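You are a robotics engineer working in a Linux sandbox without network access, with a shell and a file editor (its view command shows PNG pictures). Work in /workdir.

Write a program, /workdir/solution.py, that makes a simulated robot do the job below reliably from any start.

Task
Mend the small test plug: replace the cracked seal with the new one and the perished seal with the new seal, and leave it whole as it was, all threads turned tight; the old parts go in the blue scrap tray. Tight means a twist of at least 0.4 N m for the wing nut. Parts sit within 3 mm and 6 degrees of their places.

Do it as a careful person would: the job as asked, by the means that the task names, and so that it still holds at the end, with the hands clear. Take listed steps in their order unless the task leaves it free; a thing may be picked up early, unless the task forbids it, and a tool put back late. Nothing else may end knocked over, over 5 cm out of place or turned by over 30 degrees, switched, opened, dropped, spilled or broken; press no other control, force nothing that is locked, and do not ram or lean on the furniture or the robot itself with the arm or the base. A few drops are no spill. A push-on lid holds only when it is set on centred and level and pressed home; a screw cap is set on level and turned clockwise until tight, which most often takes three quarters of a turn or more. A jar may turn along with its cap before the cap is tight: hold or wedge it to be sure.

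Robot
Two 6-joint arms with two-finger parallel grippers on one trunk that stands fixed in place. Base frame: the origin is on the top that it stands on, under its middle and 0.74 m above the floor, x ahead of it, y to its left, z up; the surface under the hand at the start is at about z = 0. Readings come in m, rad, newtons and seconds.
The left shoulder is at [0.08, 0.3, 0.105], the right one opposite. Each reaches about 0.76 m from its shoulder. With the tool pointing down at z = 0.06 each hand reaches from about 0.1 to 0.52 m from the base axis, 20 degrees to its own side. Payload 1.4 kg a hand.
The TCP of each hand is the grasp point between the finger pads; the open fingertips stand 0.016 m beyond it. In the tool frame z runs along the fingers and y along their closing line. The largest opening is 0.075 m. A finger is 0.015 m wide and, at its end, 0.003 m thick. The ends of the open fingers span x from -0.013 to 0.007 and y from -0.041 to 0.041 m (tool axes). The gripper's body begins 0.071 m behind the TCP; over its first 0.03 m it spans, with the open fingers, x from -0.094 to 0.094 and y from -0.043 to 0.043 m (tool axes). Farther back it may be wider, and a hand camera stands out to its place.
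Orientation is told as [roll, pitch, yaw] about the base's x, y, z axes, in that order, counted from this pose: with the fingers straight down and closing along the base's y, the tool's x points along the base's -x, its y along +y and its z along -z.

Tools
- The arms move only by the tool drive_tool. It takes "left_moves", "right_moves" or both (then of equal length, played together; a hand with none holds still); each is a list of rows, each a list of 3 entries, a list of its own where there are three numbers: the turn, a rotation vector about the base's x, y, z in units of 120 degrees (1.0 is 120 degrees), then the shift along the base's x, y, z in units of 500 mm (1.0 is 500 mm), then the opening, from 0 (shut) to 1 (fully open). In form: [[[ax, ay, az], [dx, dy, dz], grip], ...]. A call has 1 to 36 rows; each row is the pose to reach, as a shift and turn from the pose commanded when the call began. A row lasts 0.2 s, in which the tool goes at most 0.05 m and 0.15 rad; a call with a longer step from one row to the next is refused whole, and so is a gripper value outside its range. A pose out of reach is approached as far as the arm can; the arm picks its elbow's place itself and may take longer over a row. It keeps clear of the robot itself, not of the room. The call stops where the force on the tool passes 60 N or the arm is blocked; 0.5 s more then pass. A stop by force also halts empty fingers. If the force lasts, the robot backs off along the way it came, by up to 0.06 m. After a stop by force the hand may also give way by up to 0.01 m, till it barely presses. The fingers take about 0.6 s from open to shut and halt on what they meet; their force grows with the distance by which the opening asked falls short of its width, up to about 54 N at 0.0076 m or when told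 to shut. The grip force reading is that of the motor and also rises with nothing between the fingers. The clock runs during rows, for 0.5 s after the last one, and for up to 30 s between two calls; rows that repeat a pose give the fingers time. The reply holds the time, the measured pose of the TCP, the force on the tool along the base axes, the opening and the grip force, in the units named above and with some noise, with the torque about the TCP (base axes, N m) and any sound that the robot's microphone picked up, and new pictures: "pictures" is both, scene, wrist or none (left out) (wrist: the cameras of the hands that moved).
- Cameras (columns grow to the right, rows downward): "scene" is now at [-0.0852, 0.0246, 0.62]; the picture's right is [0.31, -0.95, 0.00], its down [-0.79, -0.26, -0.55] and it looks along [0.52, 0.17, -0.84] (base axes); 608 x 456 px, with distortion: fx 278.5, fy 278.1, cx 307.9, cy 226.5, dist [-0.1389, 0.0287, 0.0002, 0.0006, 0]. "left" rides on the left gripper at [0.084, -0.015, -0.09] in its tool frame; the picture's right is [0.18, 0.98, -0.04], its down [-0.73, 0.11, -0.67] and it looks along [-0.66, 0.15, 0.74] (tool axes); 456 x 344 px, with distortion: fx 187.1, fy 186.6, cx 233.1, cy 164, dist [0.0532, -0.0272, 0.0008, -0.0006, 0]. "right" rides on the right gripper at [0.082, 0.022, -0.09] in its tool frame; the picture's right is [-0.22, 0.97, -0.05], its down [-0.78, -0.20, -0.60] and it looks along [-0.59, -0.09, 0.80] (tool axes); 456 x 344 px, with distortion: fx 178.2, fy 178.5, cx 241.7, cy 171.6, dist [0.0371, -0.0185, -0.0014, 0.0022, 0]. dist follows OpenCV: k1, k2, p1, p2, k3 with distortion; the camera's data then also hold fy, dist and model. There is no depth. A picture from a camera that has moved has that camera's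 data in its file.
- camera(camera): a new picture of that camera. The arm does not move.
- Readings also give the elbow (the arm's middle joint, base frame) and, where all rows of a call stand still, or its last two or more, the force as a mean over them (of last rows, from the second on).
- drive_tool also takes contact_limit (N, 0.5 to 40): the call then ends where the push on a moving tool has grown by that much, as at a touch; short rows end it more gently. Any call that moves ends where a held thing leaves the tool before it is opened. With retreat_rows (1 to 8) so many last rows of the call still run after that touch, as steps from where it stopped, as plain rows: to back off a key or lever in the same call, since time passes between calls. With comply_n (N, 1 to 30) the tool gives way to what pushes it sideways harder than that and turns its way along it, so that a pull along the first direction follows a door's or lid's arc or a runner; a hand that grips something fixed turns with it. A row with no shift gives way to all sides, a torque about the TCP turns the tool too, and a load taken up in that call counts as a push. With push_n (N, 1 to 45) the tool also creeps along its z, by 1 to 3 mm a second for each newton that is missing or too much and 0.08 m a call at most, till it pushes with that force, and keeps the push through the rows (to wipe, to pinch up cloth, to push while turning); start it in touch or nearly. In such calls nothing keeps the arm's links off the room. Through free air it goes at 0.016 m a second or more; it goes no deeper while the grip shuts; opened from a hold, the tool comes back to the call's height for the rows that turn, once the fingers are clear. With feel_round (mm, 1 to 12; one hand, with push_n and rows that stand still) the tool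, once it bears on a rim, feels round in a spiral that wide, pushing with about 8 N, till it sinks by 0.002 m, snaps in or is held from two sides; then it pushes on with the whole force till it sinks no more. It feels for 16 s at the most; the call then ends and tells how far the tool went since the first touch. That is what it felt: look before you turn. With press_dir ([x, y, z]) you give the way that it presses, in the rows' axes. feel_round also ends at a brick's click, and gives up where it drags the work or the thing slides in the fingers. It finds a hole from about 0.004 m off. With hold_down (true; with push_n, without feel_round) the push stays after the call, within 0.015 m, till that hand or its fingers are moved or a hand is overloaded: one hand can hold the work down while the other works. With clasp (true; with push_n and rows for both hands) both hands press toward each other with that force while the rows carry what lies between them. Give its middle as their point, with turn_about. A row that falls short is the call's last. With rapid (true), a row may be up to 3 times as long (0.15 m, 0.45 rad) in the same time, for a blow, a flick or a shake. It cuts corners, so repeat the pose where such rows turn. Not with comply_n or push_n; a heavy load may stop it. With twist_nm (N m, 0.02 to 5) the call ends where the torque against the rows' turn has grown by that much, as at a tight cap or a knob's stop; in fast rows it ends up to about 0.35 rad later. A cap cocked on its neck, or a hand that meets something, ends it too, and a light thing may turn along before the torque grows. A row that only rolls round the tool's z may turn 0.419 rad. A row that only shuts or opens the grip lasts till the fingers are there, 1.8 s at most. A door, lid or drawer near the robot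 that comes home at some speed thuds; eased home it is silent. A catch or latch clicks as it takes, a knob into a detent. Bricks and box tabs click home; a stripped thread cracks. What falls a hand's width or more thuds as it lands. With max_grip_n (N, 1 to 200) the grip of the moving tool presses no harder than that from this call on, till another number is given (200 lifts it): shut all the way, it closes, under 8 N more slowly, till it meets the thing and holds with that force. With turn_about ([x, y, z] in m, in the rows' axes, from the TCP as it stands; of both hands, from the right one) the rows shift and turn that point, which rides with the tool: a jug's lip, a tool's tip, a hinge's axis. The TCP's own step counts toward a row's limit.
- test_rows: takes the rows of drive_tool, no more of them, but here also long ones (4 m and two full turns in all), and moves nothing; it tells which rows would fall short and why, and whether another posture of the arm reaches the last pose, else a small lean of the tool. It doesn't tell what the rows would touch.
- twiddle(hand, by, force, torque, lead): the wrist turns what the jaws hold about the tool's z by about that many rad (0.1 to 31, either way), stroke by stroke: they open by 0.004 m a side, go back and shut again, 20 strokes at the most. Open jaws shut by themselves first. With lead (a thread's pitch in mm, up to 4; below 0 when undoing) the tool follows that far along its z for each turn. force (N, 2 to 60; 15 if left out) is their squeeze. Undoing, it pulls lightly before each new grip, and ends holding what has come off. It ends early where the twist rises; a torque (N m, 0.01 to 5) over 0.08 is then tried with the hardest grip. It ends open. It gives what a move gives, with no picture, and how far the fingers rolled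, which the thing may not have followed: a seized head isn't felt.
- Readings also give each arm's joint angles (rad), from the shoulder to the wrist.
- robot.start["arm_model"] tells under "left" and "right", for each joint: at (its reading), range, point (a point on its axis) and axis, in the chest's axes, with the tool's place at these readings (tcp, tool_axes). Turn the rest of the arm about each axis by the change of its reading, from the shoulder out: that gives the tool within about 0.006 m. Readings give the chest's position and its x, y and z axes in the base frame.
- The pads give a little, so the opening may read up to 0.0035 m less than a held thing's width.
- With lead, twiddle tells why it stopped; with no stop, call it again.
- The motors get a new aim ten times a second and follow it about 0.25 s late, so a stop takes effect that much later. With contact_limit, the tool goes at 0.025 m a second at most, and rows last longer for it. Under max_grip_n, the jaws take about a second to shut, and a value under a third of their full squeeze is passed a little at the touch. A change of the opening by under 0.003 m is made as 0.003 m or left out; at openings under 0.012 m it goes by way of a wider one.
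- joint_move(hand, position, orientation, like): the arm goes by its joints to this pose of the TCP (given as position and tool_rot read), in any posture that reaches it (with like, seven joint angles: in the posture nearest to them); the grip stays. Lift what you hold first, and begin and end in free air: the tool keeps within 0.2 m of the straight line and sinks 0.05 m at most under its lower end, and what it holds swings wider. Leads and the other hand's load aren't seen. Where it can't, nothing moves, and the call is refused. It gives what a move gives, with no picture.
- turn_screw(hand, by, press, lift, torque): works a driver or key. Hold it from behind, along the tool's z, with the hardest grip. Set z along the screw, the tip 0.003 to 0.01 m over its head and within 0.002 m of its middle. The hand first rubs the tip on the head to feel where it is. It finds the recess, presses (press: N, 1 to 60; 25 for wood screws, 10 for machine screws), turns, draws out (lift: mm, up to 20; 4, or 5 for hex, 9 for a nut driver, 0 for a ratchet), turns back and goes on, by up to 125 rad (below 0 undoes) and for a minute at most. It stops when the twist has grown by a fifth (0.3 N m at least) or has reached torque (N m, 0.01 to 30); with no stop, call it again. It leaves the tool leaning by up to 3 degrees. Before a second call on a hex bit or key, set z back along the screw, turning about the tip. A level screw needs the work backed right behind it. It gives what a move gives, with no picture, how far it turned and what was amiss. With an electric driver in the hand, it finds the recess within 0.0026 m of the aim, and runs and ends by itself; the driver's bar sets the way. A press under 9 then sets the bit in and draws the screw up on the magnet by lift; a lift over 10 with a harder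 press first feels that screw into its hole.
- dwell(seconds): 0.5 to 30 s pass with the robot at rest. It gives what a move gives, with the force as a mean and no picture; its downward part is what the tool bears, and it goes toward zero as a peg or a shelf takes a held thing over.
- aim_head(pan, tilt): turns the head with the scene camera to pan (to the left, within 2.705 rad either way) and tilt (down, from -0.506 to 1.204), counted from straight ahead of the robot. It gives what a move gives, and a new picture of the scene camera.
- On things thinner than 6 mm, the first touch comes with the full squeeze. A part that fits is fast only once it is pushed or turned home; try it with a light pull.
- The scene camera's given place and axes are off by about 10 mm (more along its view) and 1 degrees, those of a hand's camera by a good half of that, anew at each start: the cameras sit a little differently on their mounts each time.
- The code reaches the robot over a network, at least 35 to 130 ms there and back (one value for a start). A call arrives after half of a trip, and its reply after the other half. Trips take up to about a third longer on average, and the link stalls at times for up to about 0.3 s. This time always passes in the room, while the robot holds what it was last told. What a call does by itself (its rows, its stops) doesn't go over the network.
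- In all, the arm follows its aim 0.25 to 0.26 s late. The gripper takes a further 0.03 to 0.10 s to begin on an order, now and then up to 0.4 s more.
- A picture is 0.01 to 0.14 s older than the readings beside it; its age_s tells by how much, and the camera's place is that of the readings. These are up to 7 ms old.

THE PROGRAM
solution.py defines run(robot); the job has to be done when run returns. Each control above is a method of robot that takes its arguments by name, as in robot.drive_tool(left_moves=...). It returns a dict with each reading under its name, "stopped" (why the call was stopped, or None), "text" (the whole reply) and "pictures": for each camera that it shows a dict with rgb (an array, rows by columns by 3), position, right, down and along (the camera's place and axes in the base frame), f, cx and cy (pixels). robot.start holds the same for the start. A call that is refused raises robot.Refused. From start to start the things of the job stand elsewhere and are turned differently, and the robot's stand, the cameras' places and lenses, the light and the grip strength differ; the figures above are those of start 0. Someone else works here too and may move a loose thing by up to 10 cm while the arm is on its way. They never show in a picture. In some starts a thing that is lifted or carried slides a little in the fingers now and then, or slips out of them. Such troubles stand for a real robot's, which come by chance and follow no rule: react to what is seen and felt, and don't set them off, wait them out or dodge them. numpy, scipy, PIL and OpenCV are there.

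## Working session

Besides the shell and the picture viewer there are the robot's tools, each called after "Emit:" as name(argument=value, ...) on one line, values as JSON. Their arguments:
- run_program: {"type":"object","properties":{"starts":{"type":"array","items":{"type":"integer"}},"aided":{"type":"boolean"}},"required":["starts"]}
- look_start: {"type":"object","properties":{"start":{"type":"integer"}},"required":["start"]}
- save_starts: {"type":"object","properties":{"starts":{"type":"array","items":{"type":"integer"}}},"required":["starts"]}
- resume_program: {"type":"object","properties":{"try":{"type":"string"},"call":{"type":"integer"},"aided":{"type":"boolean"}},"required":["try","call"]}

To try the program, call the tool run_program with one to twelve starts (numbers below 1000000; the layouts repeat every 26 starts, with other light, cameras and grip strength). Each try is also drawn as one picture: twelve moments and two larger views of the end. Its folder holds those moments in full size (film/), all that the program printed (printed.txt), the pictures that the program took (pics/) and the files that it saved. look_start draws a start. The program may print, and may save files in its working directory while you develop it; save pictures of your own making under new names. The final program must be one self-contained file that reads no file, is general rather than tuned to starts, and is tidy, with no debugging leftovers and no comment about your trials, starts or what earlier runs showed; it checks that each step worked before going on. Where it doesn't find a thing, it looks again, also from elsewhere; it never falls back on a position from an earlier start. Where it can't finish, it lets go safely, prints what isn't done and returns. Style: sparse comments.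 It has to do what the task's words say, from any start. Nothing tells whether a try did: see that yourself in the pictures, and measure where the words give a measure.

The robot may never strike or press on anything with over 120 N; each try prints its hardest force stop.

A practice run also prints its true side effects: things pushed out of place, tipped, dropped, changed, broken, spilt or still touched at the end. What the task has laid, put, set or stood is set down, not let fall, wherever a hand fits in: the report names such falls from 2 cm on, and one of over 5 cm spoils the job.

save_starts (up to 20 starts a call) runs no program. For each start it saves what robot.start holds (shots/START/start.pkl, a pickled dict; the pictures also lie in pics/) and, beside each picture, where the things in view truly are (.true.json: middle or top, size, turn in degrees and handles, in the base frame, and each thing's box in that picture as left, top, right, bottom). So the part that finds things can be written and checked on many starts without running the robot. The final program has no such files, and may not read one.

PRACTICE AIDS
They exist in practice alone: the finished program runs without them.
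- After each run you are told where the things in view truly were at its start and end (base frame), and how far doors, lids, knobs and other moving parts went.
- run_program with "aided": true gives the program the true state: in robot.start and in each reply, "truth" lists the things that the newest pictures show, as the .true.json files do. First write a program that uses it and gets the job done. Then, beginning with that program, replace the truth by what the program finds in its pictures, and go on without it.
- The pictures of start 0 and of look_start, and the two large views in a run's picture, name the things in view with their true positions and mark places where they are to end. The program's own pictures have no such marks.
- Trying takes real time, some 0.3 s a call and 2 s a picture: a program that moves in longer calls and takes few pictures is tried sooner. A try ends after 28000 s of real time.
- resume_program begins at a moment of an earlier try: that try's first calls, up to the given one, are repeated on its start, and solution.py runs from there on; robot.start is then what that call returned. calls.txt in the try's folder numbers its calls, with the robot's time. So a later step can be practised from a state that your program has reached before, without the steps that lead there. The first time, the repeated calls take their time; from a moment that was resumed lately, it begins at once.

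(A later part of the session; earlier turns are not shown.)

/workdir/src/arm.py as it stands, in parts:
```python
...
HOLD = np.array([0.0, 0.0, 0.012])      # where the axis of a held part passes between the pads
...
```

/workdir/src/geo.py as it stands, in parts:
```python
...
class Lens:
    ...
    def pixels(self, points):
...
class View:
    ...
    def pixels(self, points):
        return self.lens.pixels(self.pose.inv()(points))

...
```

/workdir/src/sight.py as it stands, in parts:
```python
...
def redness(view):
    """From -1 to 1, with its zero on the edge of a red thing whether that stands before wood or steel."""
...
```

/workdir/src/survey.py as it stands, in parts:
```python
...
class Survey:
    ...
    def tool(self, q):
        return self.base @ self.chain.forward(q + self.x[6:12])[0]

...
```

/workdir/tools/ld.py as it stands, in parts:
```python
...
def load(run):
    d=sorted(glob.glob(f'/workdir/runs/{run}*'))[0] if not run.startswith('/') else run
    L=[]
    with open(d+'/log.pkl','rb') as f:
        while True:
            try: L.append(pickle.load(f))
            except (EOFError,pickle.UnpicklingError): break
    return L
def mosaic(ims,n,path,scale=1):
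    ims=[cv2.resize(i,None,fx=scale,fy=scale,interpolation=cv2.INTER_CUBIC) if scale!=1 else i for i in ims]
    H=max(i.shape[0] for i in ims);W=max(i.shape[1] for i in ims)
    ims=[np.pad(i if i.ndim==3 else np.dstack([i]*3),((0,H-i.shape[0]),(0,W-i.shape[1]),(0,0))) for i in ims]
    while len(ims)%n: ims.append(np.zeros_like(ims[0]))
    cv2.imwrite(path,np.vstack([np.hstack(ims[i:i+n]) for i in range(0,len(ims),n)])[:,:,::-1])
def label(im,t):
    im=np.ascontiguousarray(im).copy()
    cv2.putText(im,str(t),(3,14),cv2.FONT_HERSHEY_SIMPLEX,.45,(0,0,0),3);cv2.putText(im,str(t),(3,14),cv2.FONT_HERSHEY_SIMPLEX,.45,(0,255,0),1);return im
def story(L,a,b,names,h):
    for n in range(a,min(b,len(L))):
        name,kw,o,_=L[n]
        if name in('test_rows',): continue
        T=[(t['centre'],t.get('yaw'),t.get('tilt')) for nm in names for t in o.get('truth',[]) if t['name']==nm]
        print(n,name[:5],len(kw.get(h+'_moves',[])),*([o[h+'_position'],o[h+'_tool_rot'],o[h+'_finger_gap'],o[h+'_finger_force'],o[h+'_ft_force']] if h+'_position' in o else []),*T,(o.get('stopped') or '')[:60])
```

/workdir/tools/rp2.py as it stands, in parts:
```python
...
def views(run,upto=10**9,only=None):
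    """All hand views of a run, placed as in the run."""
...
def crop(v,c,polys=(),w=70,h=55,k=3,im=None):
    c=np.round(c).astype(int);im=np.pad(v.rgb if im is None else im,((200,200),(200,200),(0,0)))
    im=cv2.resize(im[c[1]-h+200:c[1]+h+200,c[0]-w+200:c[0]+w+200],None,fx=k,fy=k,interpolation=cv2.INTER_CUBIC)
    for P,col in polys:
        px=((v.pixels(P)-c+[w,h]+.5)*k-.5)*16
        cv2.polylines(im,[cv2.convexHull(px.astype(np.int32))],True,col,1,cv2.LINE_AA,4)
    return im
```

```bash
cd /workdir && cat src/arm.py src/scene.py src/geo.py
```

```text
from survey import *


HOLD = np.array([0.0, 0.0, 0.012])      # where the axis of a held part passes between the pads


class Trouble(Exception):
    """The job can't go on."""


class Slipped(Trouble):
    """A step failed and may be tried again."""


class Rig:
    """The robot with its newest readings."""

    def __init__(self, robot):
        self.robot, self.state = robot, dict(robot.start)

    def call(self, control, **arguments):
        reply = getattr(self.robot, control)(**arguments)
        self.state.update(reply)
        return reply


def grasp(point, yaw, tilt):
    """Tool pose with upright pads round a point; the fingers lean forward by tilt."""
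    R = rz(yaw) @ rotv([0.0, -tilt, 0.0]) @ DOWN
    return Pose(R, point - R @ HOLD)


def heading(pose):
    return np.arctan2(-pose.R[0, 1], pose.R[1, 1])


def tip_depth(tilt):
    return 0.0044 * np.cos(tilt) + 0.007 * abs(np.sin(tilt))


def raised(pose, height):
    return Pose(pose.R, pose.p + UP * height)


class Arm:
    def __init__(self, rig, name):
        self.rig, self.name = rig, name
        self.chain = Chain(rig.state["arm_model"][name], np.array(rig.state["chest position"]) * UP)
        picture = rig.call("camera", camera=name)["pictures"][name]
        self.survey = Survey(self.chain, self.reading.inv() @ camera_pose(picture))
        self.command, self.opening = self.reading, 1.0

    def read(self, key):
        return np.array(self.rig.state[f"{self.name}_{key}"])

    @property
    def reading(self):
        return Pose(Rotation.from_euler("xyz", self.read("tool_rot")).as_matrix() @ DOWN, self.read("position"))

    @property
    def q(self):
        return self.read("joint angles")[self.chain.use]

    @property
    def gap(self):
        return float(self.read("finger_gap"))

    @property
    def pose(self):
        return self.survey.tool(self.q)

    def azimuth(self, point):
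        return np.arctan2(point[1] - self.chain.foot[1], point[0] - self.chain.foot[0])

    def radius(self, points):
        return np.linalg.norm(points[..., :2] - self.chain.foot, axis=-1)

    def polar(self, radius, azimuth, z):
        return np.r_[self.chain.foot + radius * np.array([np.cos(azimuth), np.sin(azimuth)]), z]

    def solve(self, pose):
        """Joint readings for a pose, whatever their limits; None beyond the arm's length."""
        azimuth = self.azimuth(pose.p)
        roll = wrap(azimuth - heading(pose)) * (self.chain.axes[5] @ self.chain.tool.R[:, 2])
        q = np.array([azimuth * self.chain.axes[0, 2], 0.2, 1.5, 1.2, np.pi / 2, roll])
        goal = self.survey.base.inv() @ pose
        for _ in range(25):
            tool, J = self.chain.forward(q)
            error = goal.minus(tool)
            if np.abs(error).max() < 1e-4:
                return q - self.survey.x[6:12]
            step = np.linalg.solve(J.T @ J + 1e-5 * np.eye(6), J.T @ error)
            q = q + step / max(1.0, np.abs(step).max() / 0.4)
        return None

    def beyond(self, pose, margin=0.03):
        """How far a pose would take the joints past their limits."""
        q = self.solve(pose)
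        if q is None:
            return 0.3
        return float(np.maximum(self.chain.limits[:, 0] - q, q - self.chain.limits[:, 1]).max() + margin)

    def leaned(self, pose, most=0.9):
        """The pose, leaning outward as far as the wrist needs; None if that isn't enough."""
        point, azimuth, lean = pose(HOLD), self.azimuth(pose.p), 0.0
        while lean <= most:
            R = rotv([lean * np.sin(azimuth), -lean * np.cos(azimuth), 0.0]) @ pose.R
            excess = self.beyond(Pose(R, point - R @ HOLD))
            if excess <= 0:
                return Pose(R, point - R @ HOLD)
            lean += 0.5 * excess + 0.004
        return None

    def _motor_pose(self, pose):
        q = self.solve(pose)
        if q is None:
            raise Slipped("a pose is out of reach")
        return self.chain.forward(q)[0]

    def _rows(self, poses):
        steps = [pose.minus(self.command) for pose in poses]
        rows = [[(d[3:] / np.radians(120)).tolist(), (d[:3] / 0.5).tolist(), self.opening] for d in steps]
        return {f"{self.name}_moves": rows}

    def _play(self, poses, pace=0.03, **options):
        """Runs through poses as the motors read them; tells why it stopped, if it did."""
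        rows, last = [], self.command
        for pose in poses:
            d = pose.minus(last)
            n = max(1, int(np.ceil(max(norm(d[:3]) / pace, norm(d[3:]) / 0.145))))
            rows += [last.nudged(d * i / n) for i in range(1, n + 1)]
            last = pose
        while rows:
            reply = self.rig.call("drive_tool", **self._rows(rows[:36]), **options)
            stop = reply["stopped"] or ("out of reach" if "out of reach" in reply["text"] else None)
            self.command, done = rows[:36][-1], 36
            if stop:
                self.command = self.reading
                # Rubber that settles in the grip sets this stop off as well.
                if "left the tool" not in stop or self.gap < 0.035 or self.read("finger_force") < 1.0:
                    return stop
                done = 1 + int(np.argmin([norm(row.minus(self.command) * [5, 5, 5, 1, 1, 1]) for row in rows[:36]]))
                done = min(done, max(len(rows) - 1, 1))
            rows = rows[done:]
        return None

    def follow(self, poses, **options):
        return self._play([self._motor_pose(pose) for pose in poses], **options)

    def swing(self, angles):
        stop = self._play([self.chain.forward(q)[0] for q in angles], pace=0.04)
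        if stop:
            raise Slipped(stop)

    def move(self, pose, pace=0.015, within=None):
        """Goes in a straight line, then creeps to within a distance; returns what is left to go."""
        goal = self._motor_pose(pose)
        stop = self._play([goal], pace)
        for _ in range(4 if within else 0):
            error = goal.minus(self.reading)
            if stop or norm(error[:3]) < within or norm(self.command.p - goal.p) > 0.012:
                break
            stop = self._play([self.command.nudged(np.r_[np.clip(0.9 * error[:3], -0.005, 0.005),
                                                         np.clip(0.5 * error[3:], -0.03, 0.03)])])
        if stop:
            raise Slipped(stop)
        left = goal.p - self.reading.p
        if within and norm(left) < 0.002:
            self.command = goal     # what was added to the command is the arm's sag here
        return left

    def grip(self, gap, force=200.0):
        self.opening = float(np.clip(gap / SPAN, 0, 1))
        self._play([self.command] * 2, max_grip_n=force)

    def admits(self, pose, waiting=False):
        """Whether the robot lets the hand go there, clear of its own body; a waiting arm gets room later."""
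        above = self.leaned(grasp(self.polar(0.28, self.azimuth(pose.p), 0.12), self.azimuth(pose.p), 0.0))
        reply = self.rig.call("test_rows", **self._rows([self._motor_pose(p) for p in (above, pose)]))
        return "fall short" not in reply["text"] or (waiting and "other arm" in reply["text"])

    def look(self, free=True, load=None):
        self._play([self.command])
        view = View(self.rig.call("camera", camera=self.name)["pictures"][self.name])
        view.q, view.gap, view.free = self.q, self.gap, free
        view.hidden = hand_mask(view, self.survey.mount, view.gap, 0.0015 if self.survey.settled else 0.006)
        if load is not None:
            view.hidden |= view.lens.outline(self.survey.mount.inv()(load))
        self.survey.place(view)
        view.tool = view.pose @ self.survey.mount.inv()
        return view

    def links(self):
        """Points along the arm, from its foot to the TCP."""
        joints = self.chain.joints(self.q)
        return np.vstack([np.r_[self.chain.foot, 0.0], joints, self.reading.p])
from sight import *


TRAY_FLOOR = 0.0045


class Bench:
    """A map of the bench: where wood was seen, where tall things stand, and the tray."""

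    CELL = 0.004
    GRID = square(np.array([0.2, 0.0, 0.0]), 0.7, CELL)[:, 100:]

    def __init__(self):
        self.wood = np.zeros(self.GRID.shape[:2], bool)
        self.room = np.zeros(self.wood.shape, np.float32)
        self.from_tall = np.ones(self.wood.shape, np.float32)
        self.plug = self.tray = None
        self.tray_size = np.array([0.163, 0.118])

    def at(self, layer, points):
        cells = np.round((np.asarray(points) - self.GRID[0, 0]) / self.CELL).astype(int)
        return layer[np.clip(cells[..., 1], 0, layer.shape[0] - 1), np.clip(cells[..., 0], 0, layer.shape[1] - 1)]

    def depth(self, mask):
        return cv2.distanceTransform(mask.astype(np.uint8), cv2.DIST_L2, 5) * self.CELL

    def plan(self, view, mask, z=0.0):
        return sample(mask, view.pixels(self.GRID + UP * z)) > 0.5

    def near(self, point, distance):
        return np.linalg.norm(self.GRID[..., :2] - point[:2], axis=2) < distance

    def note_wood(self, view):
        wood = self.plan(view, wood_mask(view)) & self.near(view.pose.p, 1.6 * view.pose.p[2])
        self.wood |= cv2.morphologyEx(wood.astype(np.uint8), cv2.MORPH_CLOSE, disc(2)) > 0
        self.room = self.depth(self.wood)

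    def note_tall(self, view):
        """Large patches that are neither wood, plug nor tray count as tall."""
        seen, tray = self.plan(view, ~view.hidden), self.from_tray(self.GRID) < 0.03
        other = seen & ~self.plan(view, cv2.dilate(wood_mask(view), disc(2))) & ~tray
        seen = (self.depth(seen) > 0.015) | (~seen & (self.wood | tray))
        behind = view.on_level(view.pixels(self.plug), 0.0)
        other &= ~self.near(self.plug, 0.085) & ~self.near(behind, 0.04)
        other = other[tuple(ndimage.distance_transform_edt(~seen, return_distances=False, return_indices=True))]
        other = cv2.morphologyEx(other.astype(np.uint8), cv2.MORPH_CLOSE, disc(2))
        tall = (cv2.dilate(cv2.erode(other, disc(13)), disc(20)) & other) > 0
        self.from_tall = self.depth(~tall) - self.depth(tall)

    def note_tray(self, *views):
        """Keeps the tray's place from the view that shows most of it; tells whether any does."""
        fits = [fit for fit in (fit_tray(view, self.plug, self.tray_size) for view in views) if fit]
        if fits:
            self.tray, size, share = max(fits, key=lambda fit: fit[2])
            if share > 0.85:
                self.tray_size = (self.tray_size + size) / 2
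        return bool(fits)

    def floor(self, point):
        """The point straight under a place, on the bench, in the tray or on the plug's base plate."""
        raised_floor = self.from_tray(np.r_[point[:2], 0.0]) < 0 or norm(point[:2] - self.plug[:2]) < 0.06
        return np.r_[point[:2], TRAY_FLOOR * raised_floor]

    def from_tray(self, points):
        """Distance from the tray's wall, below zero inside it."""
        if self.tray is None:
            return np.ones(points.shape[:-1])
        beyond = np.abs(self.tray.inv()(points)[..., :2]) - self.tray_size / 2
        return np.linalg.norm(np.maximum(beyond, 0), axis=-1) + np.minimum(beyond.max(-1), 0)


def robot_mask(view, arms):
    """Where the mast and the arms are in a picture of the scene camera."""
    ball = np.vstack([circle(1.0, n=8), circle(0.7, 0.7, 8), circle(0.7, -0.7, 8)])
    limbs = [(np.zeros(3), np.array([-0.1, 0.0, 0.45]), 0.04)]
    for links in arms:
        limbs += [(a, b, 0.05 + 0.06 * a[2]) for a, b in zip(links[:-2], links[1:-1])]
        limbs.append((links[-2], (links[-2] + 2 * links[-1]) / 3, 0.07))
    return np.any([view.outline(np.vstack([a + r * ball, b + r * ball])) for a, b, r in limbs], 0)
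import cv2
import numpy as np
from scipy import ndimage, optimize
from scipy.spatial.transform import Rotation

cv2.setNumThreads(1)

DOWN = np.diag([-1.0, 1.0, -1.0])
UP = np.array([0.0, 0.0, 1.0])
SPAN = 0.075        # widest opening
TIP = 0.016         # fingertips beyond the TCP


def rotv(v):
    return cv2.Rodrigues(np.asarray(v, float))[0]


def logr(R):
    return Rotation.from_matrix(R).as_rotvec()


def rz(a):
    return rotv([0.0, 0.0, a])


def norm(v):
    return float(np.linalg.norm(v))


def wrap(a, period=2 * np.pi):
    return (a + period / 2) % period - period / 2


def skew(v):
    v = np.asarray(v)
    S = np.zeros(v.shape + (3,))
    S[..., 0, 1], S[..., 0, 2], S[..., 1, 2] = -v[..., 2], v[..., 1], -v[..., 0]
    return S - np.swapaxes(S, -1, -2)


class Pose:
    def __init__(self, R=np.eye(3), p=np.zeros(3)):
        self.R, self.p = np.array(R, float), np.array(p, float)

    def __matmul__(self, other):
        return Pose(self.R @ other.R, self.R @ other.p + self.p)

    def __call__(self, points):
        return np.asarray(points) @ self.R.T + self.p

    def inv(self):
        return Pose(self.R.T, -self.R.T @ self.p)

    def nudged(self, d):
        return Pose(rotv(d[3:6]) @ self.R, self.p + d[:3])

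    def minus(self, other):
        return np.r_[self.p - other.p, logr(self.R @ other.R.T)]


class Lens:
    def __init__(self, picture):
        self.f = np.array([picture["f"], picture.get("fy", picture["f"])])
        self.c = np.array([picture["cx"], picture["cy"]]) - 0.5
        self.dist = np.array(picture.get("dist", np.zeros(5)), float)
        self.size = np.array(picture["rgb"].shape[1::-1])
        k1, k2, _, _, k3 = self.dist
        r = np.linspace(0, 3, 600)
        bent = r * (1 + k1 * r**2 + k2 * r**4 + k3 * r**6)
        flat = np.nonzero(np.diff(bent) < 0.1 * r[1])[0]
        n = flat[0] if len(flat) else len(r)
        self.r, self.bent = r[:n], bent[:n]

    def _tangential(self, x, y):
        p1, p2 = self.dist[2:4]
        r2 = x * x + y * y
        return 2 * p1 * x * y + p2 * (r2 + 2 * x * x), p1 * (r2 + 2 * y * y) + 2 * p2 * x * y

    def pixels(self, points):
        z = np.maximum(points[..., 2], 1e-4)
        x, y = points[..., 0] / z, points[..., 1] / z
        r2 = x * x + y * y
        k1, k2, _, _, k3 = self.dist
        gain = np.where(r2 < self.r[-1] ** 2, 1 + r2 * (k1 + r2 * (k2 + r2 * k3)), 1.5)
        tx, ty = self._tangential(np.clip(x, -3, 3), np.clip(y, -3, 3))
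        return np.stack([x * gain + tx, y * gain + ty], -1) * self.f + self.c

    def rays(self, pixels):
        seen = (np.asarray(pixels, float) - self.c) / self.f
        xy = seen
        for _ in range(3):
            radial = seen - np.stack(self._tangential(xy[..., 0], xy[..., 1]), -1)
            bent = np.maximum(np.linalg.norm(radial, axis=-1, keepdims=True), 1e-9)
            xy = radial * np.interp(bent, self.bent, self.r) / bent
        return np.concatenate([xy, np.ones_like(xy[..., :1])], -1)

    def outline(self, points):
        """The pixels that a convex solid covers."""
        mask, ahead = np.zeros(self.size[::-1], np.uint8), points[points[:, 2] > 0.005]
        if len(ahead) > 2:
            cv2.fillConvexPoly(mask, cv2.convexHull(np.clip(self.pixels(ahead), -3e3, 3e3).round().astype(np.int32)), 1)
        return mask > 0


def camera_pose(picture):
    u, _, vt = np.linalg.svd(np.array([picture["right"], picture["down"], picture["along"]]).T)
    return Pose(u @ vt, picture["position"])


class View:
    """A picture with the pose of its camera."""

    def __init__(self, picture, pose=None):
        self.rgb = np.ascontiguousarray(picture["rgb"])
        self.lens = Lens(picture)
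        self.pose = pose or camera_pose(picture)
        self.hidden = np.zeros(self.rgb.shape[:2], bool)
        self.wood = self.grain = self.q = self.gap = self.tool = None
        self.free, self.agreed = True, 0

    def pixels(self, points):
        return self.lens.pixels(self.pose.inv()(points))

    def outline(self, points):
        return self.lens.outline(self.pose.inv()(points))

    def on_level(self, pixels, z):
        d = self.lens.rays(pixels) @ self.pose.R.T
        return self.pose.p + d * (z - self.pose.p[2]) / np.minimum(d[..., 2:], -1e-3)


class Chain:
    """Kinematics of one arm."""

    def __init__(self, model, chest):
        use = [i for i, axis in enumerate(model["axis"]) if norm(axis) > 0.5]
        self.use = use
        self.at = np.array(model["at"])[use]
        self.limits = np.array(model["range"])[use]
        self.points = np.array(model["point"])[use] + chest
        self.axes = np.array([np.array(model["axis"][i]) / norm(model["axis"][i]) for i in use])
        u, _, vt = np.linalg.svd(np.array(model["tool_axes"]).T)
        self.tool = Pose(u @ vt, np.array(model["tcp"]) + chest)
        self.foot = self.points[0, :2]

    def _walk(self, q):
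        T, points, axes = Pose(), [], []
        for point, axis, angle in zip(self.points, self.axes, q - self.at):
            points.append(T(point))
            axes.append(T.R @ axis)
            R = rotv(axis * angle)
            T = T @ Pose(R, point - R @ point)
        return T @ self.tool, np.array(points), np.array(axes)

    def joints(self, q):
        return self._walk(q)[1]

    def forward(self, q):
        T, points, axes = self._walk(q)
        return T, np.vstack([np.cross(axes, T.p - points).T, axes.T])
```

```bash
cd /workdir && cat src/sight.py
```

```text
from survey import *


STEM = 0.123        # all sizes of the plug scale with the measured height of its stem
WING = np.array([[0.0145, 0.0015], [0.0288, 0.0175], [0.0283, 0.0305], [0.021, 0.0317], [0.0112, 0.012]])
TOPPLED = np.radians(122.5)     # tilt of the nut as it lies on its side
HALF_TURN = np.arange(-1.5, 1.6, 0.2)


def circle(radius, z=0.0, n=24):
    a = np.arange(n) * 2 * np.pi / n
    return np.c_[radius * np.cos(a), radius * np.sin(a), np.full(n, z)]


def disc(radius):
    return cv2.getStructuringElement(cv2.MORPH_ELLIPSE, (2 * int(radius) + 1,) * 2)


NUT = [np.vstack([circle(0.015), circle(0.015, 0.0128)]), circle(0.008, 0.0128)] + [
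    np.array([[side * r, y, z] for r, z in WING for y in (-0.003, 0.003)]) for side in (-1, 1)]


def square(centre, half, cell):
    steps = np.arange(-half, half + cell / 2, cell)
    x, y = np.meshgrid(steps, steps)
    return np.dstack([x, y, 0 * x]) + centre


def sample(image, pixels):
    grid = np.clip(pixels, -1e4, 1e4).astype(np.float32)
    values = cv2.remap(image.astype(np.float32, copy=False), grid if grid.ndim == 3 else grid[None], None,
                       cv2.INTER_LINEAR)
    return values if grid.ndim == 3 else values[0]


def climb(score, x, steps, rounds=4):
    x, steps = np.array(x, float), np.array(steps, float)
    best = score(x)
    for _ in range(rounds):
        for _ in range(12):
            before = best
            for step in np.diag(steps)[steps > 0]:
                for trial in (x + step, x - step):
                    value = score(trial)
                    if value > best:
                        x, best = trial, value
                        break
            if best == before:
                break
        steps = steps / 2
    return x, best


def peaks(image, radius, count):
    rows, columns = np.nonzero((image == cv2.dilate(image, disc(radius))) & (image > 0))
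    order = np.argsort(-image[rows, columns])[:count]
    return list(zip(rows[order], columns[order]))


def meet(rays):
    """The point nearest to most of the rays, and its distance from each."""
    across = np.array([np.eye(3) - np.outer(d, d) / (d @ d) for _, d in rays])
    origins, weights = np.array([p for p, _ in rays]), np.ones(len(rays))
    for scale in (0.01, 0.005, 0.002, 0.001, 0.001):
        point = np.linalg.solve(np.einsum("n,nij->ij", weights, across),
                                np.einsum("n,nij,nj->i", weights, across, origins))
        misses = np.linalg.norm(np.einsum("nij,nj->ni", across, point - origins), axis=1)
        weights = 1 / (1 + (misses / scale) ** 2)
    return point, misses


def red_mask(view):
    tone = tones(view.rgb, 0.6)
    _, red, green = wood_tone(view, tone)
    least = np.clip(red - 0.5 * green + 0.33, 0.22, 0.55)
    return (tone[..., 1] - 0.5 * np.maximum(tone[..., 2], 0) > least) & ~view.hidden


def redness(view):
    """From -1 to 1, with its zero on the edge of a red thing whether that stands before wood or steel."""
    _, red, green = np.exp(wood_tone(view, tones(view.rgb, 0.6)))
    R, G, B = blur(view.rgb.astype(np.float32), 0.5).transpose(2, 0, 1)
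    k = np.clip((red - 1) / max(1 - 1 / green, 0.1), 0, 1)
    excess = R - G - k * (G - B) - G * max(red - 1 - k * (1 - 1 / green), 0)
    level = cv2.dilate(excess * red_mask(view), disc(2))
    full = np.maximum(level, 0.4 * cv2.dilate(level, disc(12)) + 1)
    return np.where(level > 0, np.clip(4 * excess / full - 1.6, -1, 1), -1) * ~view.hidden


def red_things(view, z):
    """Places at height z of red patches about as large as the nut."""
    mask = cv2.morphologyEx(red_mask(view).astype(np.uint8), cv2.MORPH_CLOSE, disc(3))
    _, _, stats, middles = cv2.connectedComponentsWithStats(mask)
    places = view.on_level(middles, z)
    areas = stats[:, 4] * (view.pose.inv()(places)[:, 2] / view.lens.f[0]) ** 2
    return [place for place, area in zip(places[1:], areas[1:]) if 1e-4 < area < 4e-3 and norm(place) < 0.8]


def spot_plug(view):
    """Rough place of the plug: a red nut high above a dark, bluish plate that lies on the wood."""
    tone, wood = tones(view.rgb, 0.8), wood_mask(view)
    light, red, green = wood_tone(view, tone)
    plate = (tone[..., 1] + tone[..., 2] < min(0.12, red + green - 0.45)) & (tone[..., 0] < light + 0.1) & ~view.hidden
    best, found = 0.15, None
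    for top in red_things(view, STEM):
        foot = top * [1, 1, 0]
        score = (sample(plate, view.pixels(foot + circle(0.04))).mean()
                 * sample(wood, view.pixels(foot + circle(0.105))).mean())
        if score > best:
            best, found = score, top
    return found


class Silhouette:
    def __init__(self, view, evidence, bounds, zoom=2):
        corners = view.pixels(bounds)
        self.view, self.zoom, self.origin = view, zoom, np.clip(corners.min(0), 0, view.lens.size - 2).astype(int)
        end = np.clip(corners.max(0), self.origin + 2, view.lens.size).astype(int)
        patch = evidence[self.origin[1]:end[1], self.origin[0]:end[0]]
        self.evidence = cv2.resize(patch.astype(np.float32), None, fx=zoom, fy=zoom)

    def match(self, solids, fills=(1,)):
        """Evidence inside the outline of convex solids, and the area of that outline."""
        mask = np.zeros(self.evidence.shape, np.uint8)
        for solid, fill in zip(solids, fills):
            pixels = (self.view.pixels(solid) - self.origin + 0.5) * self.zoom - 0.5
            cv2.fillConvexPoly(mask, cv2.convexHull(np.clip(pixels * 16, -1e5, 1e5).astype(np.int32)), fill, 8, 4)
        return np.array([(self.evidence * mask).sum(), mask.sum() + 1.0])


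def fit_nut(views, guess, scale, steps, turns=(0.0,), lie=Pose()):
    """Pose of the nut's foot, moved from the guess along those of its axes that have a step, and its fit."""
    bounds = guess(UP * 0.015) + box(*[(-1, 1)] * 3) * (0.04 + 3 * max(steps[:3]))
    outlines = [Silhouette(view, redness(view), bounds) for view in views]

    def posed(x):
        return guess @ Pose(rotv([x[3], x[4], 0.0]) @ rz(x[5]), x[:3]) @ lie

    def match(x):
        solids = [posed(x)(solid * scale) for solid in NUT]
        return sum(outline.match(solids, fills=(1, 0, 1, 1)) for outline in outlines)

    start = max((np.r_[np.zeros(5), turn] for turn in turns), key=lambda x: match(x)[0])
    x, score = climb(lambda x: match(x)[0], start, steps, 5)
    return posed(x), score / max(match(x)[1], sum(np.maximum(outline.evidence, 0).sum() for outline in outlines))


def fit_loose_nut(view, place, scale):
    """The same for a nut that stands or lies near a place."""
    steps, lie = [0.003, 0.003, 0, 0, 0, 0.1], Pose(rotv([-TOPPLED, 0.0, 0.0]), np.array([0, -0.01, 0.0194]) * scale)
    standing = fit_nut([view], Pose(p=place), scale, steps, HALF_TURN)
    if standing[1] > 0.75:
        return standing
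    lying = [fit_nut([view], Pose(rz(turn), place), scale, steps, HALF_TURN / 2, lie) for turn in np.arange(4) * np.pi / 2]
    return max([standing] + lying, key=lambda fit: fit[1])


def fit_tray(view, plug, size):
    """Pose and size of the blue tray, and how much of it is in view; None if it isn't there."""
    tone = tones(view.rgb, 0.8)
    warmth, wood = tone[..., 1] + tone[..., 2], wood_tone(view, tone)[1:].sum()
    stand = plug * [1, 1, 0] + np.vstack([circle(0.08), circle(0.03, plug[2])])
    beside = ~view.outline(stand)
    blue = beside & (warmth < 0.3 * wood - 0.38)
    seen = blue | (beside & ~view.hidden)
    bare = seen & (warmth > 0.6 * wood)
    count, labels = cv2.connectedComponents(cv2.morphologyEx(blue.astype(np.uint8), cv2.MORPH_OPEN, disc(1)))

    def solid(x, grown=0.0):
        return Pose(rz(x[2]), [*x[:2], 0.0])(box((-0.5, 0.5), (-0.5, 0.5), (0, 1)) * [*x[3:] + grown, 0.03])

    best, found = 0.0, None
    for patch in (labels == label for label in range(1, count)):
        floor = view.on_level(np.argwhere(patch)[::5, ::-1], 0.01)
        if len(floor) < 50:
            continue
        middle, extent, _ = cv2.minAreaRect(floor[:, :2].astype(np.float32))
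        if min(extent) < 0.06 or max(extent) > 0.35 or norm(np.abs(middle) - [0.06, 0.3]) > 0.7:
            continue
        outline = Silhouette(view, 1.0 * patch - bare - 0.1 * seen,
                             np.r_[middle, 0.0] + box((-0.2, 0.2), (-0.2, 0.2), (0, 0.03)), 1)

        def score(x):
            return outline.match([solid(x)])[0] / patch.sum() - 20 * norm(x[3:] - size) ** 2

        starts = [climb(score, np.r_[middle, turn, size], [0.015, 0.015, 0.2, 0, 0], 1) for turn in np.arange(0, 3, 0.52)]
        x, _ = climb(score, max(starts, key=lambda start: start[1])[0], [0.006, 0.006, 0.06, 0.006, 0.006])
        inside, around = (view.outline(solid(x, grown)) for grown in (0.0, 0.06))
        marks = Pose(rz(x[2]), [*x[:2], 0.0])(box(*[np.linspace(-0.5, 0.5, 9)] * 2, (1,)) * [*x[3:], 0.015])
        share = sample(seen, view.pixels(marks)).mean()
        quality = inside[patch].mean() * patch[inside & seen].mean() * share
        if (quality > max(best, 0.35) and inside[patch].mean() > 0.8 and norm(x[3:] - size) < 0.03
                and bare[around & ~inside].sum() > 0.62 * seen[around & ~inside].sum()):
            best, found = quality, (Pose(rz(x[2]), [*x[:2], 0.0]), x[3:], share)
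    return found


def find_bore(view, top, half):
    """The dark bore in the bright end of the stem, taken to lie at the height of top."""
    cell, scale = 0.0004, top[2] / STEM
    grid = square(top, half + 20 * cell, cell)
    image = sample(np.log(view.rgb[..., :2].mean(2) + 25), view.pixels(grid))
    r = np.linalg.norm(square(np.zeros(3), 17 * cell, cell), axis=2) / scale
    bore, rim = r < 0.0032, (r > 0.004) & (r < 0.0062)
    contrast = cv2.filter2D(image, -1, (rim / rim.sum() - bore / bore.sum()).astype(np.float32))[20:-20, 20:-20]
    return grid[20:-20, 20:-20].reshape(-1, 3)[contrast.argmax()], float(contrast.max())


def left_behind(before, after, solid):
    """Whether a solid stood still between two views, or rode along with the camera and the nut."""
    flow = after.pixels(solid.mean(0)) - before.pixels(solid.mean(0))
    carried = cv2.dilate((red_mask(before) | before.hidden).astype(np.uint8), disc(5))
    pixels = np.argwhere(before.outline(solid) & (carried == 0))[:, ::-1]
    pixels = pixels[sample(carried, pixels + flow) == 0]
    lights = [np.log(blur(view.rgb.astype(np.float32), 0.8) + 20) for view in (before, after)]
    first, second = (light - blur(light, 3) for light in lights)
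    here = sample(first, pixels).ravel()
    rode, stood = (climb(lambda shift: np.corrcoef(here, sample(second, pixels + shift).ravel())[0, 1]
                         - 0.03 * norm(shift - start) ** 2, start, [1, 1], 2)[1] for start in (0 * flow, flow))
    dbg("   flow", flow, len(pixels), rode, stood)
    return stood > rode + 0.02


class Rings:
    """Finds rings of any colour in one picture by their edges. A ring's pose is that of its foot."""

    def __init__(self, view, covered=False):
        self.view, self.tone = view, tones(view.rgb, 0.5)
        self.wood = wood_tone(view, self.tone)
        self.light = np.log(blur(view.rgb.astype(np.float32), 0.7) + 20)
        self.open = cv2.erode((~(view.hidden | covered)).astype(np.float32), disc(1), borderValue=0)
        self.slopes = [cv2.Sobel(self.light, -1, *order, scale=0.125) for order in ((1, 0), (0, 1))]

    def score(self, pose, part, squash=0.0):
        eye = pose.inv()(self.view.pose.p)
        rim, foot = circle(part.radius, part.height - part.chamfer, 48), circle(part.radius, part.chamfer, 48)
        mouth, throat = circle(part.hole, part.height), circle(part.hole)
        facing = np.clip((foot[:, :2] @ eye[:2] / part.radius - part.radius) / (0.2 * norm(eye)), 0, 1)
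        through = np.linalg.norm((throat + (eye - throat) * part.height / eye[2])[:, :2], axis=1) < part.hole
        weights = np.r_[1 - 0.6 * facing, 0.8 * facing, np.ones(len(mouth)), 0.8 * through]
        points = np.vstack([rim, foot, mouth, throat])
        ahead = points + 0.02 * np.cross(UP, points)
        if squash:
            points, ahead = (p + squash * p * [0.35, -0.5, 0] / np.hypot(p[:, :1], p[:, 1:2]) for p in (points, ahead))
        pixels = self.view.pixels(pose(points))
        along = self.view.pixels(pose(ahead)) - pixels
        along /= np.linalg.norm(along, axis=1, keepdims=True) + 1e-9
        du, dv = (sample(slope, pixels) for slope in self.slopes)
        edge = np.linalg.norm(du * along[:, 1:] - dv * along[:, :1], axis=1)
        clutter = np.linalg.norm(du * along[:, :1] + dv * along[:, 1:], axis=1)
        seen = sample(self.open, pixels)
        return float(np.average(seen * edge / (edge + clutter + 0.07) + (1 - seen) * 0.3, weights=weights))

    def fit(self, guess, part, steps, squash=0.0):
        def posed(x):
            return guess @ Pose().nudged(x)

        x, score = climb(lambda x: self.score(posed(x), part, squash), np.zeros(6), steps)
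        return posed(x), score

    def search(self, centre, half, part, count=8):
        """Level rings round a place, the clearest first."""
        cell = 0.0015 if half < 0.25 else 0.002
        grid = square(centre + UP * part.height, half + 0.035, cell)
        pixels = self.view.pixels(grid)
        image = blur(sample(self.light, pixels), 0.7)
        dx, dy = (cv2.Sobel(image, -1, *order, scale=0.125) for order in ((1, 0), (0, 1)))
        weight = cv2.erode(sample(self.open, pixels), disc(3)) / ((dx * dx + dy * dy).sum(2) + 0.004)
        x, y, _ = square(np.zeros(3), 0.03, cell).transpose(2, 0, 1)
        r, angle = np.hypot(x, y), 2 * np.arctan2(y, x)
        kernel = np.exp(-((r - part.radius) / 0.002) ** 2) + np.exp(-((r - part.hole) / 0.002) ** 2)
        votes = (cv2.filter2D((dx * dx - dy * dy).sum(2) * weight, -1, kernel * np.cos(angle))
                 + cv2.filter2D(2 * (dx * dy).sum(2) * weight, -1, kernel * np.sin(angle)))
        votes[np.abs(grid - centre)[..., :2].max(2) > half] = 0
        found = [self.fit(Pose(p=grid[peak] - UP * part.height), part, [0.002, 0.002, 0, 0, 0, 0])
                 for peak in peaks(votes, 0.008 / cell, count)]
        found.sort(key=lambda ring: -ring[1])
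        return [ring for i, ring in enumerate(found) if all(norm(ring[0].p - o.p) > 0.03 for o, _ in found[:i])]

    def _tones(self, points):
        pixels = self.view.pixels(points)
        seen = sample(self.open, pixels) > 0.9
        return sample(self.tone, pixels)[seen] if seen.sum() > 5 else np.tile(self.wood, (6, 1))

    def kind(self, pose, part):
        """Tells the rings apart by the colour and the cracks of the top face."""
        face = self._tones(pose(circle(0.72 * part.radius, part.height, 120)))
        around = np.median(self._tones(pose(circle(1.7 * part.radius, n=36)))[:, 0])
        _, redder, yellower = np.median(face, 0) - self.wood
        _, cracks = ndimage.label(ndimage.grey_closing(face[:, 0], 9, mode="wrap") - face[:, 0] > 0.3)
        if yellower > -0.4 * self.wood[2] and redder > -0.1 and np.median(face[:, 0]) > around - 0.35:
            return "spacer"
        if cracks >= 2 or redder > 0.04:
            return "old seal"
        return "plate" if np.percentile(face[:, 0], 85) > around + 0.1 else "new seal"
```

```bash
cd /workdir && ls runs | tail -20; cat tools/tr.sh; cat tools/ld.py; cat tools/rp2.py; W=230 bash tools/tr.sh 020_start18 700 860 | head -120
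```

```text
016_start3
017_start3
018_start29
018_start31
018_start32
018_start33
018_start35
018_start36
019_start14
019_start16
019_start17
019_start18
019_start19
019_start37
019_start38
019_start39
020_start18
020_start20
020_start21
020_start22
#!/bin/bash
# usage: tr.sh run [from] [to] [exclude-regex]
awk -v a=${2:-0} -v b=${3:-99999} '$1>=a && $1<=b' /workdir/runs/$1/trace.txt | grep -v -E "${4:-   sight|   nut|   held|   bore|   run|   closed|   over|   down}" | sed 's/; the commanded pose is now the measured one//; s/  */ /g' | cut -c1-${W:-170} | awk '{k=$2 $3 $4; if(k==l){n++; if(n<2)print} else {if(n>=2)print "   (+" n-1 ")"; n=0; print}; l=k}'
import pickle,glob,numpy as np,cv2
def load(run):
    d=sorted(glob.glob(f'/workdir/runs/{run}*'))[0] if not run.startswith('/') else run
    L=[]
    with open(d+'/log.pkl','rb') as f:
        while True:
            try: L.append(pickle.load(f))
            except (EOFError,pickle.UnpicklingError): break
    return L
def mosaic(ims,n,path,scale=1):
    ims=[cv2.resize(i,None,fx=scale,fy=scale,interpolation=cv2.INTER_CUBIC) if scale!=1 else i for i in ims]
    H=max(i.shape[0] for i in ims);W=max(i.shape[1] for i in ims)
    ims=[np.pad(i if i.ndim==3 else np.dstack([i]*3),((0,H-i.shape[0]),(0,W-i.shape[1]),(0,0))) for i in ims]
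    while len(ims)%n: ims.append(np.zeros_like(ims[0]))
    cv2.imwrite(path,np.vstack([np.hstack(ims[i:i+n]) for i in range(0,len(ims),n)])[:,:,::-1])
def label(im,t):
    im=np.ascontiguousarray(im).copy()
    cv2.putText(im,str(t),(3,14),cv2.FONT_HERSHEY_SIMPLEX,.45,(0,0,0),3);cv2.putText(im,str(t),(3,14),cv2.FONT_HERSHEY_SIMPLEX,.45,(0,255,0),1);return im
def story(L,a,b,names,h):
    for n in range(a,min(b,len(L))):
        name,kw,o,_=L[n]
        if name in('test_rows',): continue
        T=[(t['centre'],t.get('yaw'),t.get('tilt')) for nm in names for t in o.get('truth',[]) if t['name']==nm]
        print(n,name[:5],len(kw.get(h+'_moves',[])),*([o[h+'_position'],o[h+'_tool_rot'],o[h+'_finger_gap'],o[h+'_finger_force'],o[h+'_ft_force']] if h+'_position' in o else []),*T,(o.get('stopped') or '')[:60])
"""Replay of a logged run through the current code (a fake robot that returns the logged replies)."""
import sys,time;sys.path.insert(0,'/workdir/src');sys.path.insert(0,'/workdir/tools')
from ld import *
import builtins
builtins.dbg=lambda *a: print(*a)
builtins.truth=lambda n: None
from job import *
np.set_printoptions(precision=2,suppress=True,linewidth=200,legacy="1.25")
def toolpose(o,h): return Pose(Rotation.from_euler('xyz',o[h+'_tool_rot']).as_matrix()@DOWN,o[h+'_position'])
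def views(run,upto=10**9,only=None):
    """All hand views of a run, placed as in the run."""
    L=load(run);state={};S={};V={}
    for n,(name,kw,o,tag) in enumerate(L[:upto+1]):
        state.update({k:x for k,x in o.items() if k!='pictures'})
        if name=='aim_head':
            v=View(o['pictures']['scene']);v.o=dict(state);v.h='scene';V[n]=v
        if name!='camera': continue
        h=kw['camera']
        if h not in S:
            S[h]=Survey(Chain(state['arm_model'][h],np.array(state['chest position'])*UP),toolpose(state,h).inv()@camera_pose(o['pictures'][h]));continue
        s=S[h]
        if s.settled and only is not None and n not in only: continue
        v=View(o['pictures'][h]);v.q=np.array(state[h+'_joint angles'])[s.chain.use];v.gap=state[h+'_finger_gap'];v.o=dict(state);v.h=h
        v.hidden=hand_mask(v,s.mount,v.gap,.0015 if s.settled else .006)
        s.place(v);V[n]=v
        if len(s.views)==9 and not s.settled: s.settle()
    for v in V.values():
        if v.h!='scene': v.tool=v.pose@S[v.h].mount.inv()
    return L,S,V
def thing(o,name): return [t for t in o['truth'] if t['name']==name]
def stem_of(S,V,L):
    R=Repair.__new__(Repair);R.bench=Bench();h=[v.h for v in V.values() if v.h!='scene'][0]
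    R.bench.plug=np.r_[thing(L[0][2],'wing nut')[0]['centre'][:2],STEM]
    return R.measure_stem(S[h].views[-6:]),h
def crop(v,c,polys=(),w=70,h=55,k=3,im=None):
    c=np.round(c).astype(int);im=np.pad(v.rgb if im is None else im,((200,200),(200,200),(0,0)))
    im=cv2.resize(im[c[1]-h+200:c[1]+h+200,c[0]-w+200:c[0]+w+200],None,fx=k,fy=k,interpolation=cv2.INTER_CUBIC)
    for P,col in polys:
        px=((v.pixels(P)-c+[w,h]+.5)*k-.5)*16
        cv2.polylines(im,[cv2.convexHull(px.astype(np.int32))],True,col,1,cv2.LINE_AA,4)
    return im
708 entered [ 0.75 -0.11 2.02] 0.893 [([0.392, 0.217, 0.102], -96.0, 1)] [([0.392, 0.216, 0.066], -139.0, 0)]
716 on stem pressure plate [0.61 0.46 0.53 0.41] 0 new seal [-0.15 0.45]
716 STEP put_on wing nut
717 pick wing nut left [373.87 361.4 18.96] 0.505 -0.55 1.452
728 spot [280. 312. 0.] 0.27
734 pick wing nut left [280. 312. 0.] 0.008 0.0 -0.054
739 pick wing nut left [245.05 308.59 0. ] 0.209 0.0 1.391
753 SLID 2.824
764 entered [-1.07 0.18 -9.31] 0.0 [([0.395, 0.216, 0.129], -16.0, 10)] [([0.392, 0.216, 0.066], -139.0, 0)]
764 SLIPPED the wing nut caught on the stem [([0.395, 0.216, 0.129], -16.0, 10)]
767 spot [280. 312. 0.] 0.27
768 DROP wing nut [0.3057, 0.3143, 0.0437] [([0.327, 0.313, 0.007], 3.0, 0)]
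769 SLIPPED the held thing left the tool [([0.327, 0.313, 0.007], 3.0, 0)]
771 SLIPPED the wing nut isn't in the hand [([0.327, 0.313, 0.007], 3.0, 0)]
785 pick wing nut left [305.46 308.89 0. ] 0.59 0.0 0.014
800 SLID 2.299
800 DROP wing nut [0.3316, 0.3127, 0.1127] [([0.337, 0.312, 0.007], 3.0, 0)]
801 SLIPPED the held thing left the tool [([0.337, 0.312, 0.007], 3.0, 0)]
803 SLIPPED the wing nut isn't in the hand [([0.337, 0.312, 0.007], 3.0, 0)]
816 pick wing nut left [314.99 307.69 0. ] 0.896 0.0 0.02
834 SLID 2.346
845 entered [ 1.18 -0.05 -8.04] 0.555 [([0.393, 0.216, 0.128], -17.0, 9)] [([0.392, 0.216, 0.066], -139.0, 0)]
845 SLIPPED the wing nut caught on the stem [([0.393, 0.216, 0.128], -17.0, 9)]
848 spot [280. 312. 0.] 0.27
```

```bash
cd /workdir && W=230 bash tools/tr.sh 020_start18 735 850 "   sight|   bore" | head -80; W=200 bash tools/tr.sh 020_start18 0 60 | head; python3 - <<'E'
import sys;sys.path.insert(0,'tools')
from ld import *
L=load('020_start18')
story(L,740,766,['wing nut'],'left')
E
```

```text
739 pick wing nut left [245.05 308.59 0. ] 0.209 0.0 1.391
750 held wing nut 0.681 [-0.1 -0.16 -0. 0.01 1. 0.72] 28.1 32.0
750 closed wing nut 28.1 32.0 [-1.93 0. 15.96] [-2.03 -0.16 15.95]
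753 held wing nut 0.695 [ 4.45 0.02 -2.98 -0.04 9.74 0.01] 28.1 31.5
753 SLID 2.824
756 held wing nut 0.555 [ 0.33 0.53 -0.25 0.08 0.29 0.42] 28.1 31.2
764 held wing nut 0.564 [ 0. 0. -0. 0. 0. 0.] 28.1 31.9
764 entered [-1.07 0.18 -9.31] 0.0 [([0.395, 0.216, 0.129], -16.0, 10)] [([0.392, 0.216, 0.066], -139.0, 0)]
764 SLIPPED the wing nut caught on the stem [([0.395, 0.216, 0.129], -16.0, 10)]
767 held wing nut 0.564 [-0.3 0.5 0.44 0. -0.29 -0. ] 28.1 31.8
767 spot [280. 312. 0.] 0.27
768 DROP wing nut [0.3057, 0.3143, 0.0437] [([0.327, 0.313, 0.007], 3.0, 0)]
769 SLIPPED the held thing left the tool [([0.327, 0.313, 0.007], 3.0, 0)]
771 held wing nut 0.39 [ 3.2 -3.68 4.74 1.08 6.59 4.46] 20.2 0.1
771 SLIPPED the wing nut isn't in the hand [([0.327, 0.313, 0.007], 3.0, 0)]
779 nut [ 2.48 0.25 -52.31] 13.095 -0.921 [([0.327, 0.313, 0.007], 3.0, 0)]
785 pick wing nut left [305.46 308.89 0. ] 0.59 0.0 0.014
797 held wing nut 0.783 [-0. 0.47 0.37 -0.02 2.86 -0.29] 28.1 31.0
797 closed wing nut 28.1 31.0 [-1.56 0. 15.77] [-1.56 0.47 16.14]
800 held wing nut 0.748 [ 3.36 -0.01 -2.32 0.08 8.31 0.56] 28.1 31.1
800 SLID 2.299
800 DROP wing nut [0.3316, 0.3127, 0.1127] [([0.337, 0.312, 0.007], 3.0, 0)]
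801 SLIPPED the held thing left the tool [([0.337, 0.312, 0.007], 3.0, 0)]
803 held wing nut -0.36 [-13.75 10.85 4.39 -5.01 31.1 -9.45] 20.2 0.0
803 SLIPPED the wing nut isn't in the hand [([0.337, 0.312, 0.007], 3.0, 0)]
810 nut [ 2.58 -0.29 -54. ] 10.23 -0.999 [([0.337, 0.312, 0.007], 3.0, 0)]
816 pick wing nut left [314.99 307.69 0. ] 0.896 0.0 0.02
831 held wing nut 0.793 [0.19 0.28 0. 0.02 2.43 0.29] 28.1 32.0
831 closed wing nut 28.1 32.0 [-0.87 0. 17.19] [-0.68 0.28 17.19]
834 held wing nut 0.75 [ 3.3 -0.1 -2.36 -0.02 8.88 -0.42] 28.1 31.8
834 SLID 2.346
837 held wing nut 0.566 [ 0.19 0.12 -0.04 0.17 0.29 0.84] 28.1 31.5
845 held wing nut 0.568 [ 0. 0.12 -0. 0.19 -0. 0.98] 28.1 32.0
845 entered [ 1.18 -0.05 -8.04] 0.555 [([0.393, 0.216, 0.128], -17.0, 9)] [([0.392, 0.216, 0.066], -139.0, 0)]
845 SLIPPED the wing nut caught on the stem [([0.393, 0.216, 0.128], -17.0, 9)]
848 held wing nut 0.548 [ 0.3 0.18 -0.44 0.22 -0. 1.13] 28.1 32.1
848 spot [280. 312. 0.] 0.27
34 survey left [0.25 0.11 0. ] [-0.32 -2.79 3.32 -0.02 0.14 -0.38 -0. 0.55 -0.13 5.28 -1.78 -1.56 5.33 -0.16 -0.26] [0, 223, 239, 246, 236, 346, 351, 245, 399] 2
34 stem (array([0.37, 0.21, 0.12]), 5.137675780152856) [369.86 211.63 102.19] 0.603
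34 stock left 0.977 0.0 [-2.1, 2.1] [541.57 310.1 0. ]
34 STEP lay_aside wing nut
740 drive 2 [0.3023, 0.3165, 0.0527] [0.035, -0.1, 0.03] 0.068 0.0 [-1.8, 0.4, -0.8] ([0.268, 0.313, 0.007], 83.0, 0) 
741 drive 15 [0.2666, 0.3197, 0.0556] [-0.077, -0.065, 1.468] 0.068 0.0 [0.0, 0.0, 1.0] ([0.268, 0.313, 0.007], 83.0, 0) 
742 drive 1 [0.2665, 0.3196, 0.0556] [-0.075, -0.064, 1.468] 0.068 0.1 [1.2, 0.7, 0.4] ([0.268, 0.313, 0.007], 83.0, 0) 
743 camer 0 ([0.268, 0.313, 0.007], 83.0, 0) 
744 drive 2 [0.2675, 0.3193, 0.0323] [-0.077, -0.065, 1.471] 0.068 0.1 [0.4, -0.5, 0.0] ([0.268, 0.313, 0.007], 83.0, 0) 
745 drive 3 [0.2665, 0.3199, 0.0114] [-0.077, -0.065, 1.473] 0.0677 0.1 [-0.4, 0.7, 3.7] ([0.268, 0.313, 0.007], 83.0, 0) 
746 drive 1 [0.2664, 0.3199, 0.0116] [-0.077, -0.065, 1.473] 0.068 0.1 [-1.0, 1.1, 3.3] ([0.268, 0.313, 0.007], 83.0, 0) 
747 camer 0 ([0.268, 0.313, 0.007], 83.0, 0) 
748 drive 2 [0.2663, 0.3202, 0.0114] [-0.079, -0.065, 1.473] 0.0281 31.8 [-1.6, -0.9, 0.6] ([0.267, 0.314, 0.007], 83.0, 0) 
749 drive 1 [0.2664, 0.3202, 0.0114] [-0.079, -0.065, 1.473] 0.0281 32.0 [-1.0, -0.7, 1.5] ([0.267, 0.314, 0.007], 83.0, 0) 
750 camer 0 ([0.267, 0.314, 0.007], 83.0, 0) 
751 drive 5 [0.2648, 0.3197, 0.0467] [-0.068, -0.061, 1.473] 0.0281 31.7 [-0.2, 0.2, -2.0] ([0.266, 0.314, 0.042], 83.0, 1) 
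752 drive 1 [0.2652, 0.32, 0.0466] [-0.07, -0.061, 1.473] 0.0281 31.5 [0.6, 0.1, -1.7] ([0.266, 0.314, 0.042], 83.0, 1) 
753 camer 0 ([0.266, 0.314, 0.042], 83.0, 1) 
754 drive 27 [0.3924, 0.2109, 0.1382] [0.025, -0.25, -0.253] 0.0281 31.8 [2.1, -1.1, 0.5] ([0.392, 0.217, 0.133], -16.0, 9) 
755 drive 1 [0.3917, 0.2108, 0.1376] [0.026, -0.248, -0.255] 0.0281 31.2 [0.8, -0.1, 0.1] ([0.392, 0.218, 0.132], -16.0, 8) 
756 camer 0 ([0.392, 0.218, 0.132], -16.0, 8) 
757 drive 3 [0.3907, 0.211, 0.1301] [0.026, -0.241, -0.256] 0.0281 31.1 [0.3, -0.1, -0.1] ([0.39, 0.218, 0.125], -16.0, 8) 
758 drive 1 [0.3924, 0.2089, 0.1328] [0.026, -0.246, -0.256] 0.0281 32.1 [-2.4, 1.2, -0.7] ([0.393, 0.217, 0.128], -16.0, 8) 
759 drive 1 [0.3936, 0.2082, 0.1335] [0.026, -0.249, -0.26] 0.0281 31.8 [-1.9, 2.0, -1.8] ([0.393, 0.216, 0.128], -16.0, 9) 
760 drive 1 [0.3958, 0.2081, 0.1343] [0.028, -0.271, -0.258] 0.0281 31.5 [3.0, 0.3, 3.6] ([0.396, 0.216, 0.128], -16.0, 10) 
761 drive 1 [0.3956, 0.2089, 0.1341] [0.025, -0.272, -0.257] 0.0281 31.6 [-0.9, 0.0, -0.3] ([0.396, 0.216, 0.128], -16.0, 10) 
762 drive 3 [0.3955, 0.2084, 0.1338] [0.026, -0.279, -0.257] 0.0281 31.4 [0.0, -0.3, 8.3] ([0.395, 0.216, 0.129], -16.0, 10) 
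763 drive 1 [0.3954, 0.2085, 0.1339] [0.026, -0.283, -0.257] 0.0281 31.9 [-0.1, -0.6, 5.3] ([0.395, 0.216, 0.129], -16.0, 10) 
764 camer 0 ([0.395, 0.216, 0.129], -16.0, 10) 
765 drive 3 [0.3994, 0.2073, 0.1429] [0.024, -0.297, -0.255] 0.0281 31.8 [-0.2, -0.9, -2.5] ([0.399, 0.215, 0.136], -16.0, 11) 
```

```bash
cd /workdir && cat > /tmp/a.py <<'E'
import sys;sys.path.insert(0,'tools')
from rp2 import *
ns=[750,753,756,797,800,831,834]
L,S,V=views('020_start18',834,ns)
ims=[]
for n in ns[:3]+[831,834]:
    v=V[n];c=v.pixels(v.tool(HOLD+[0,0,-.01]))
    ims.append(label(crop(v,c,k=3),n))
    r=((redness(v)+1)*127).astype(np.uint8)
    ims.append(crop(v,c,im=np.dstack([r]*3),k=3))
mosaic(ims,4,'view/a.png')
E
python3 /tmp/a.py
```

```text
(no output)
```

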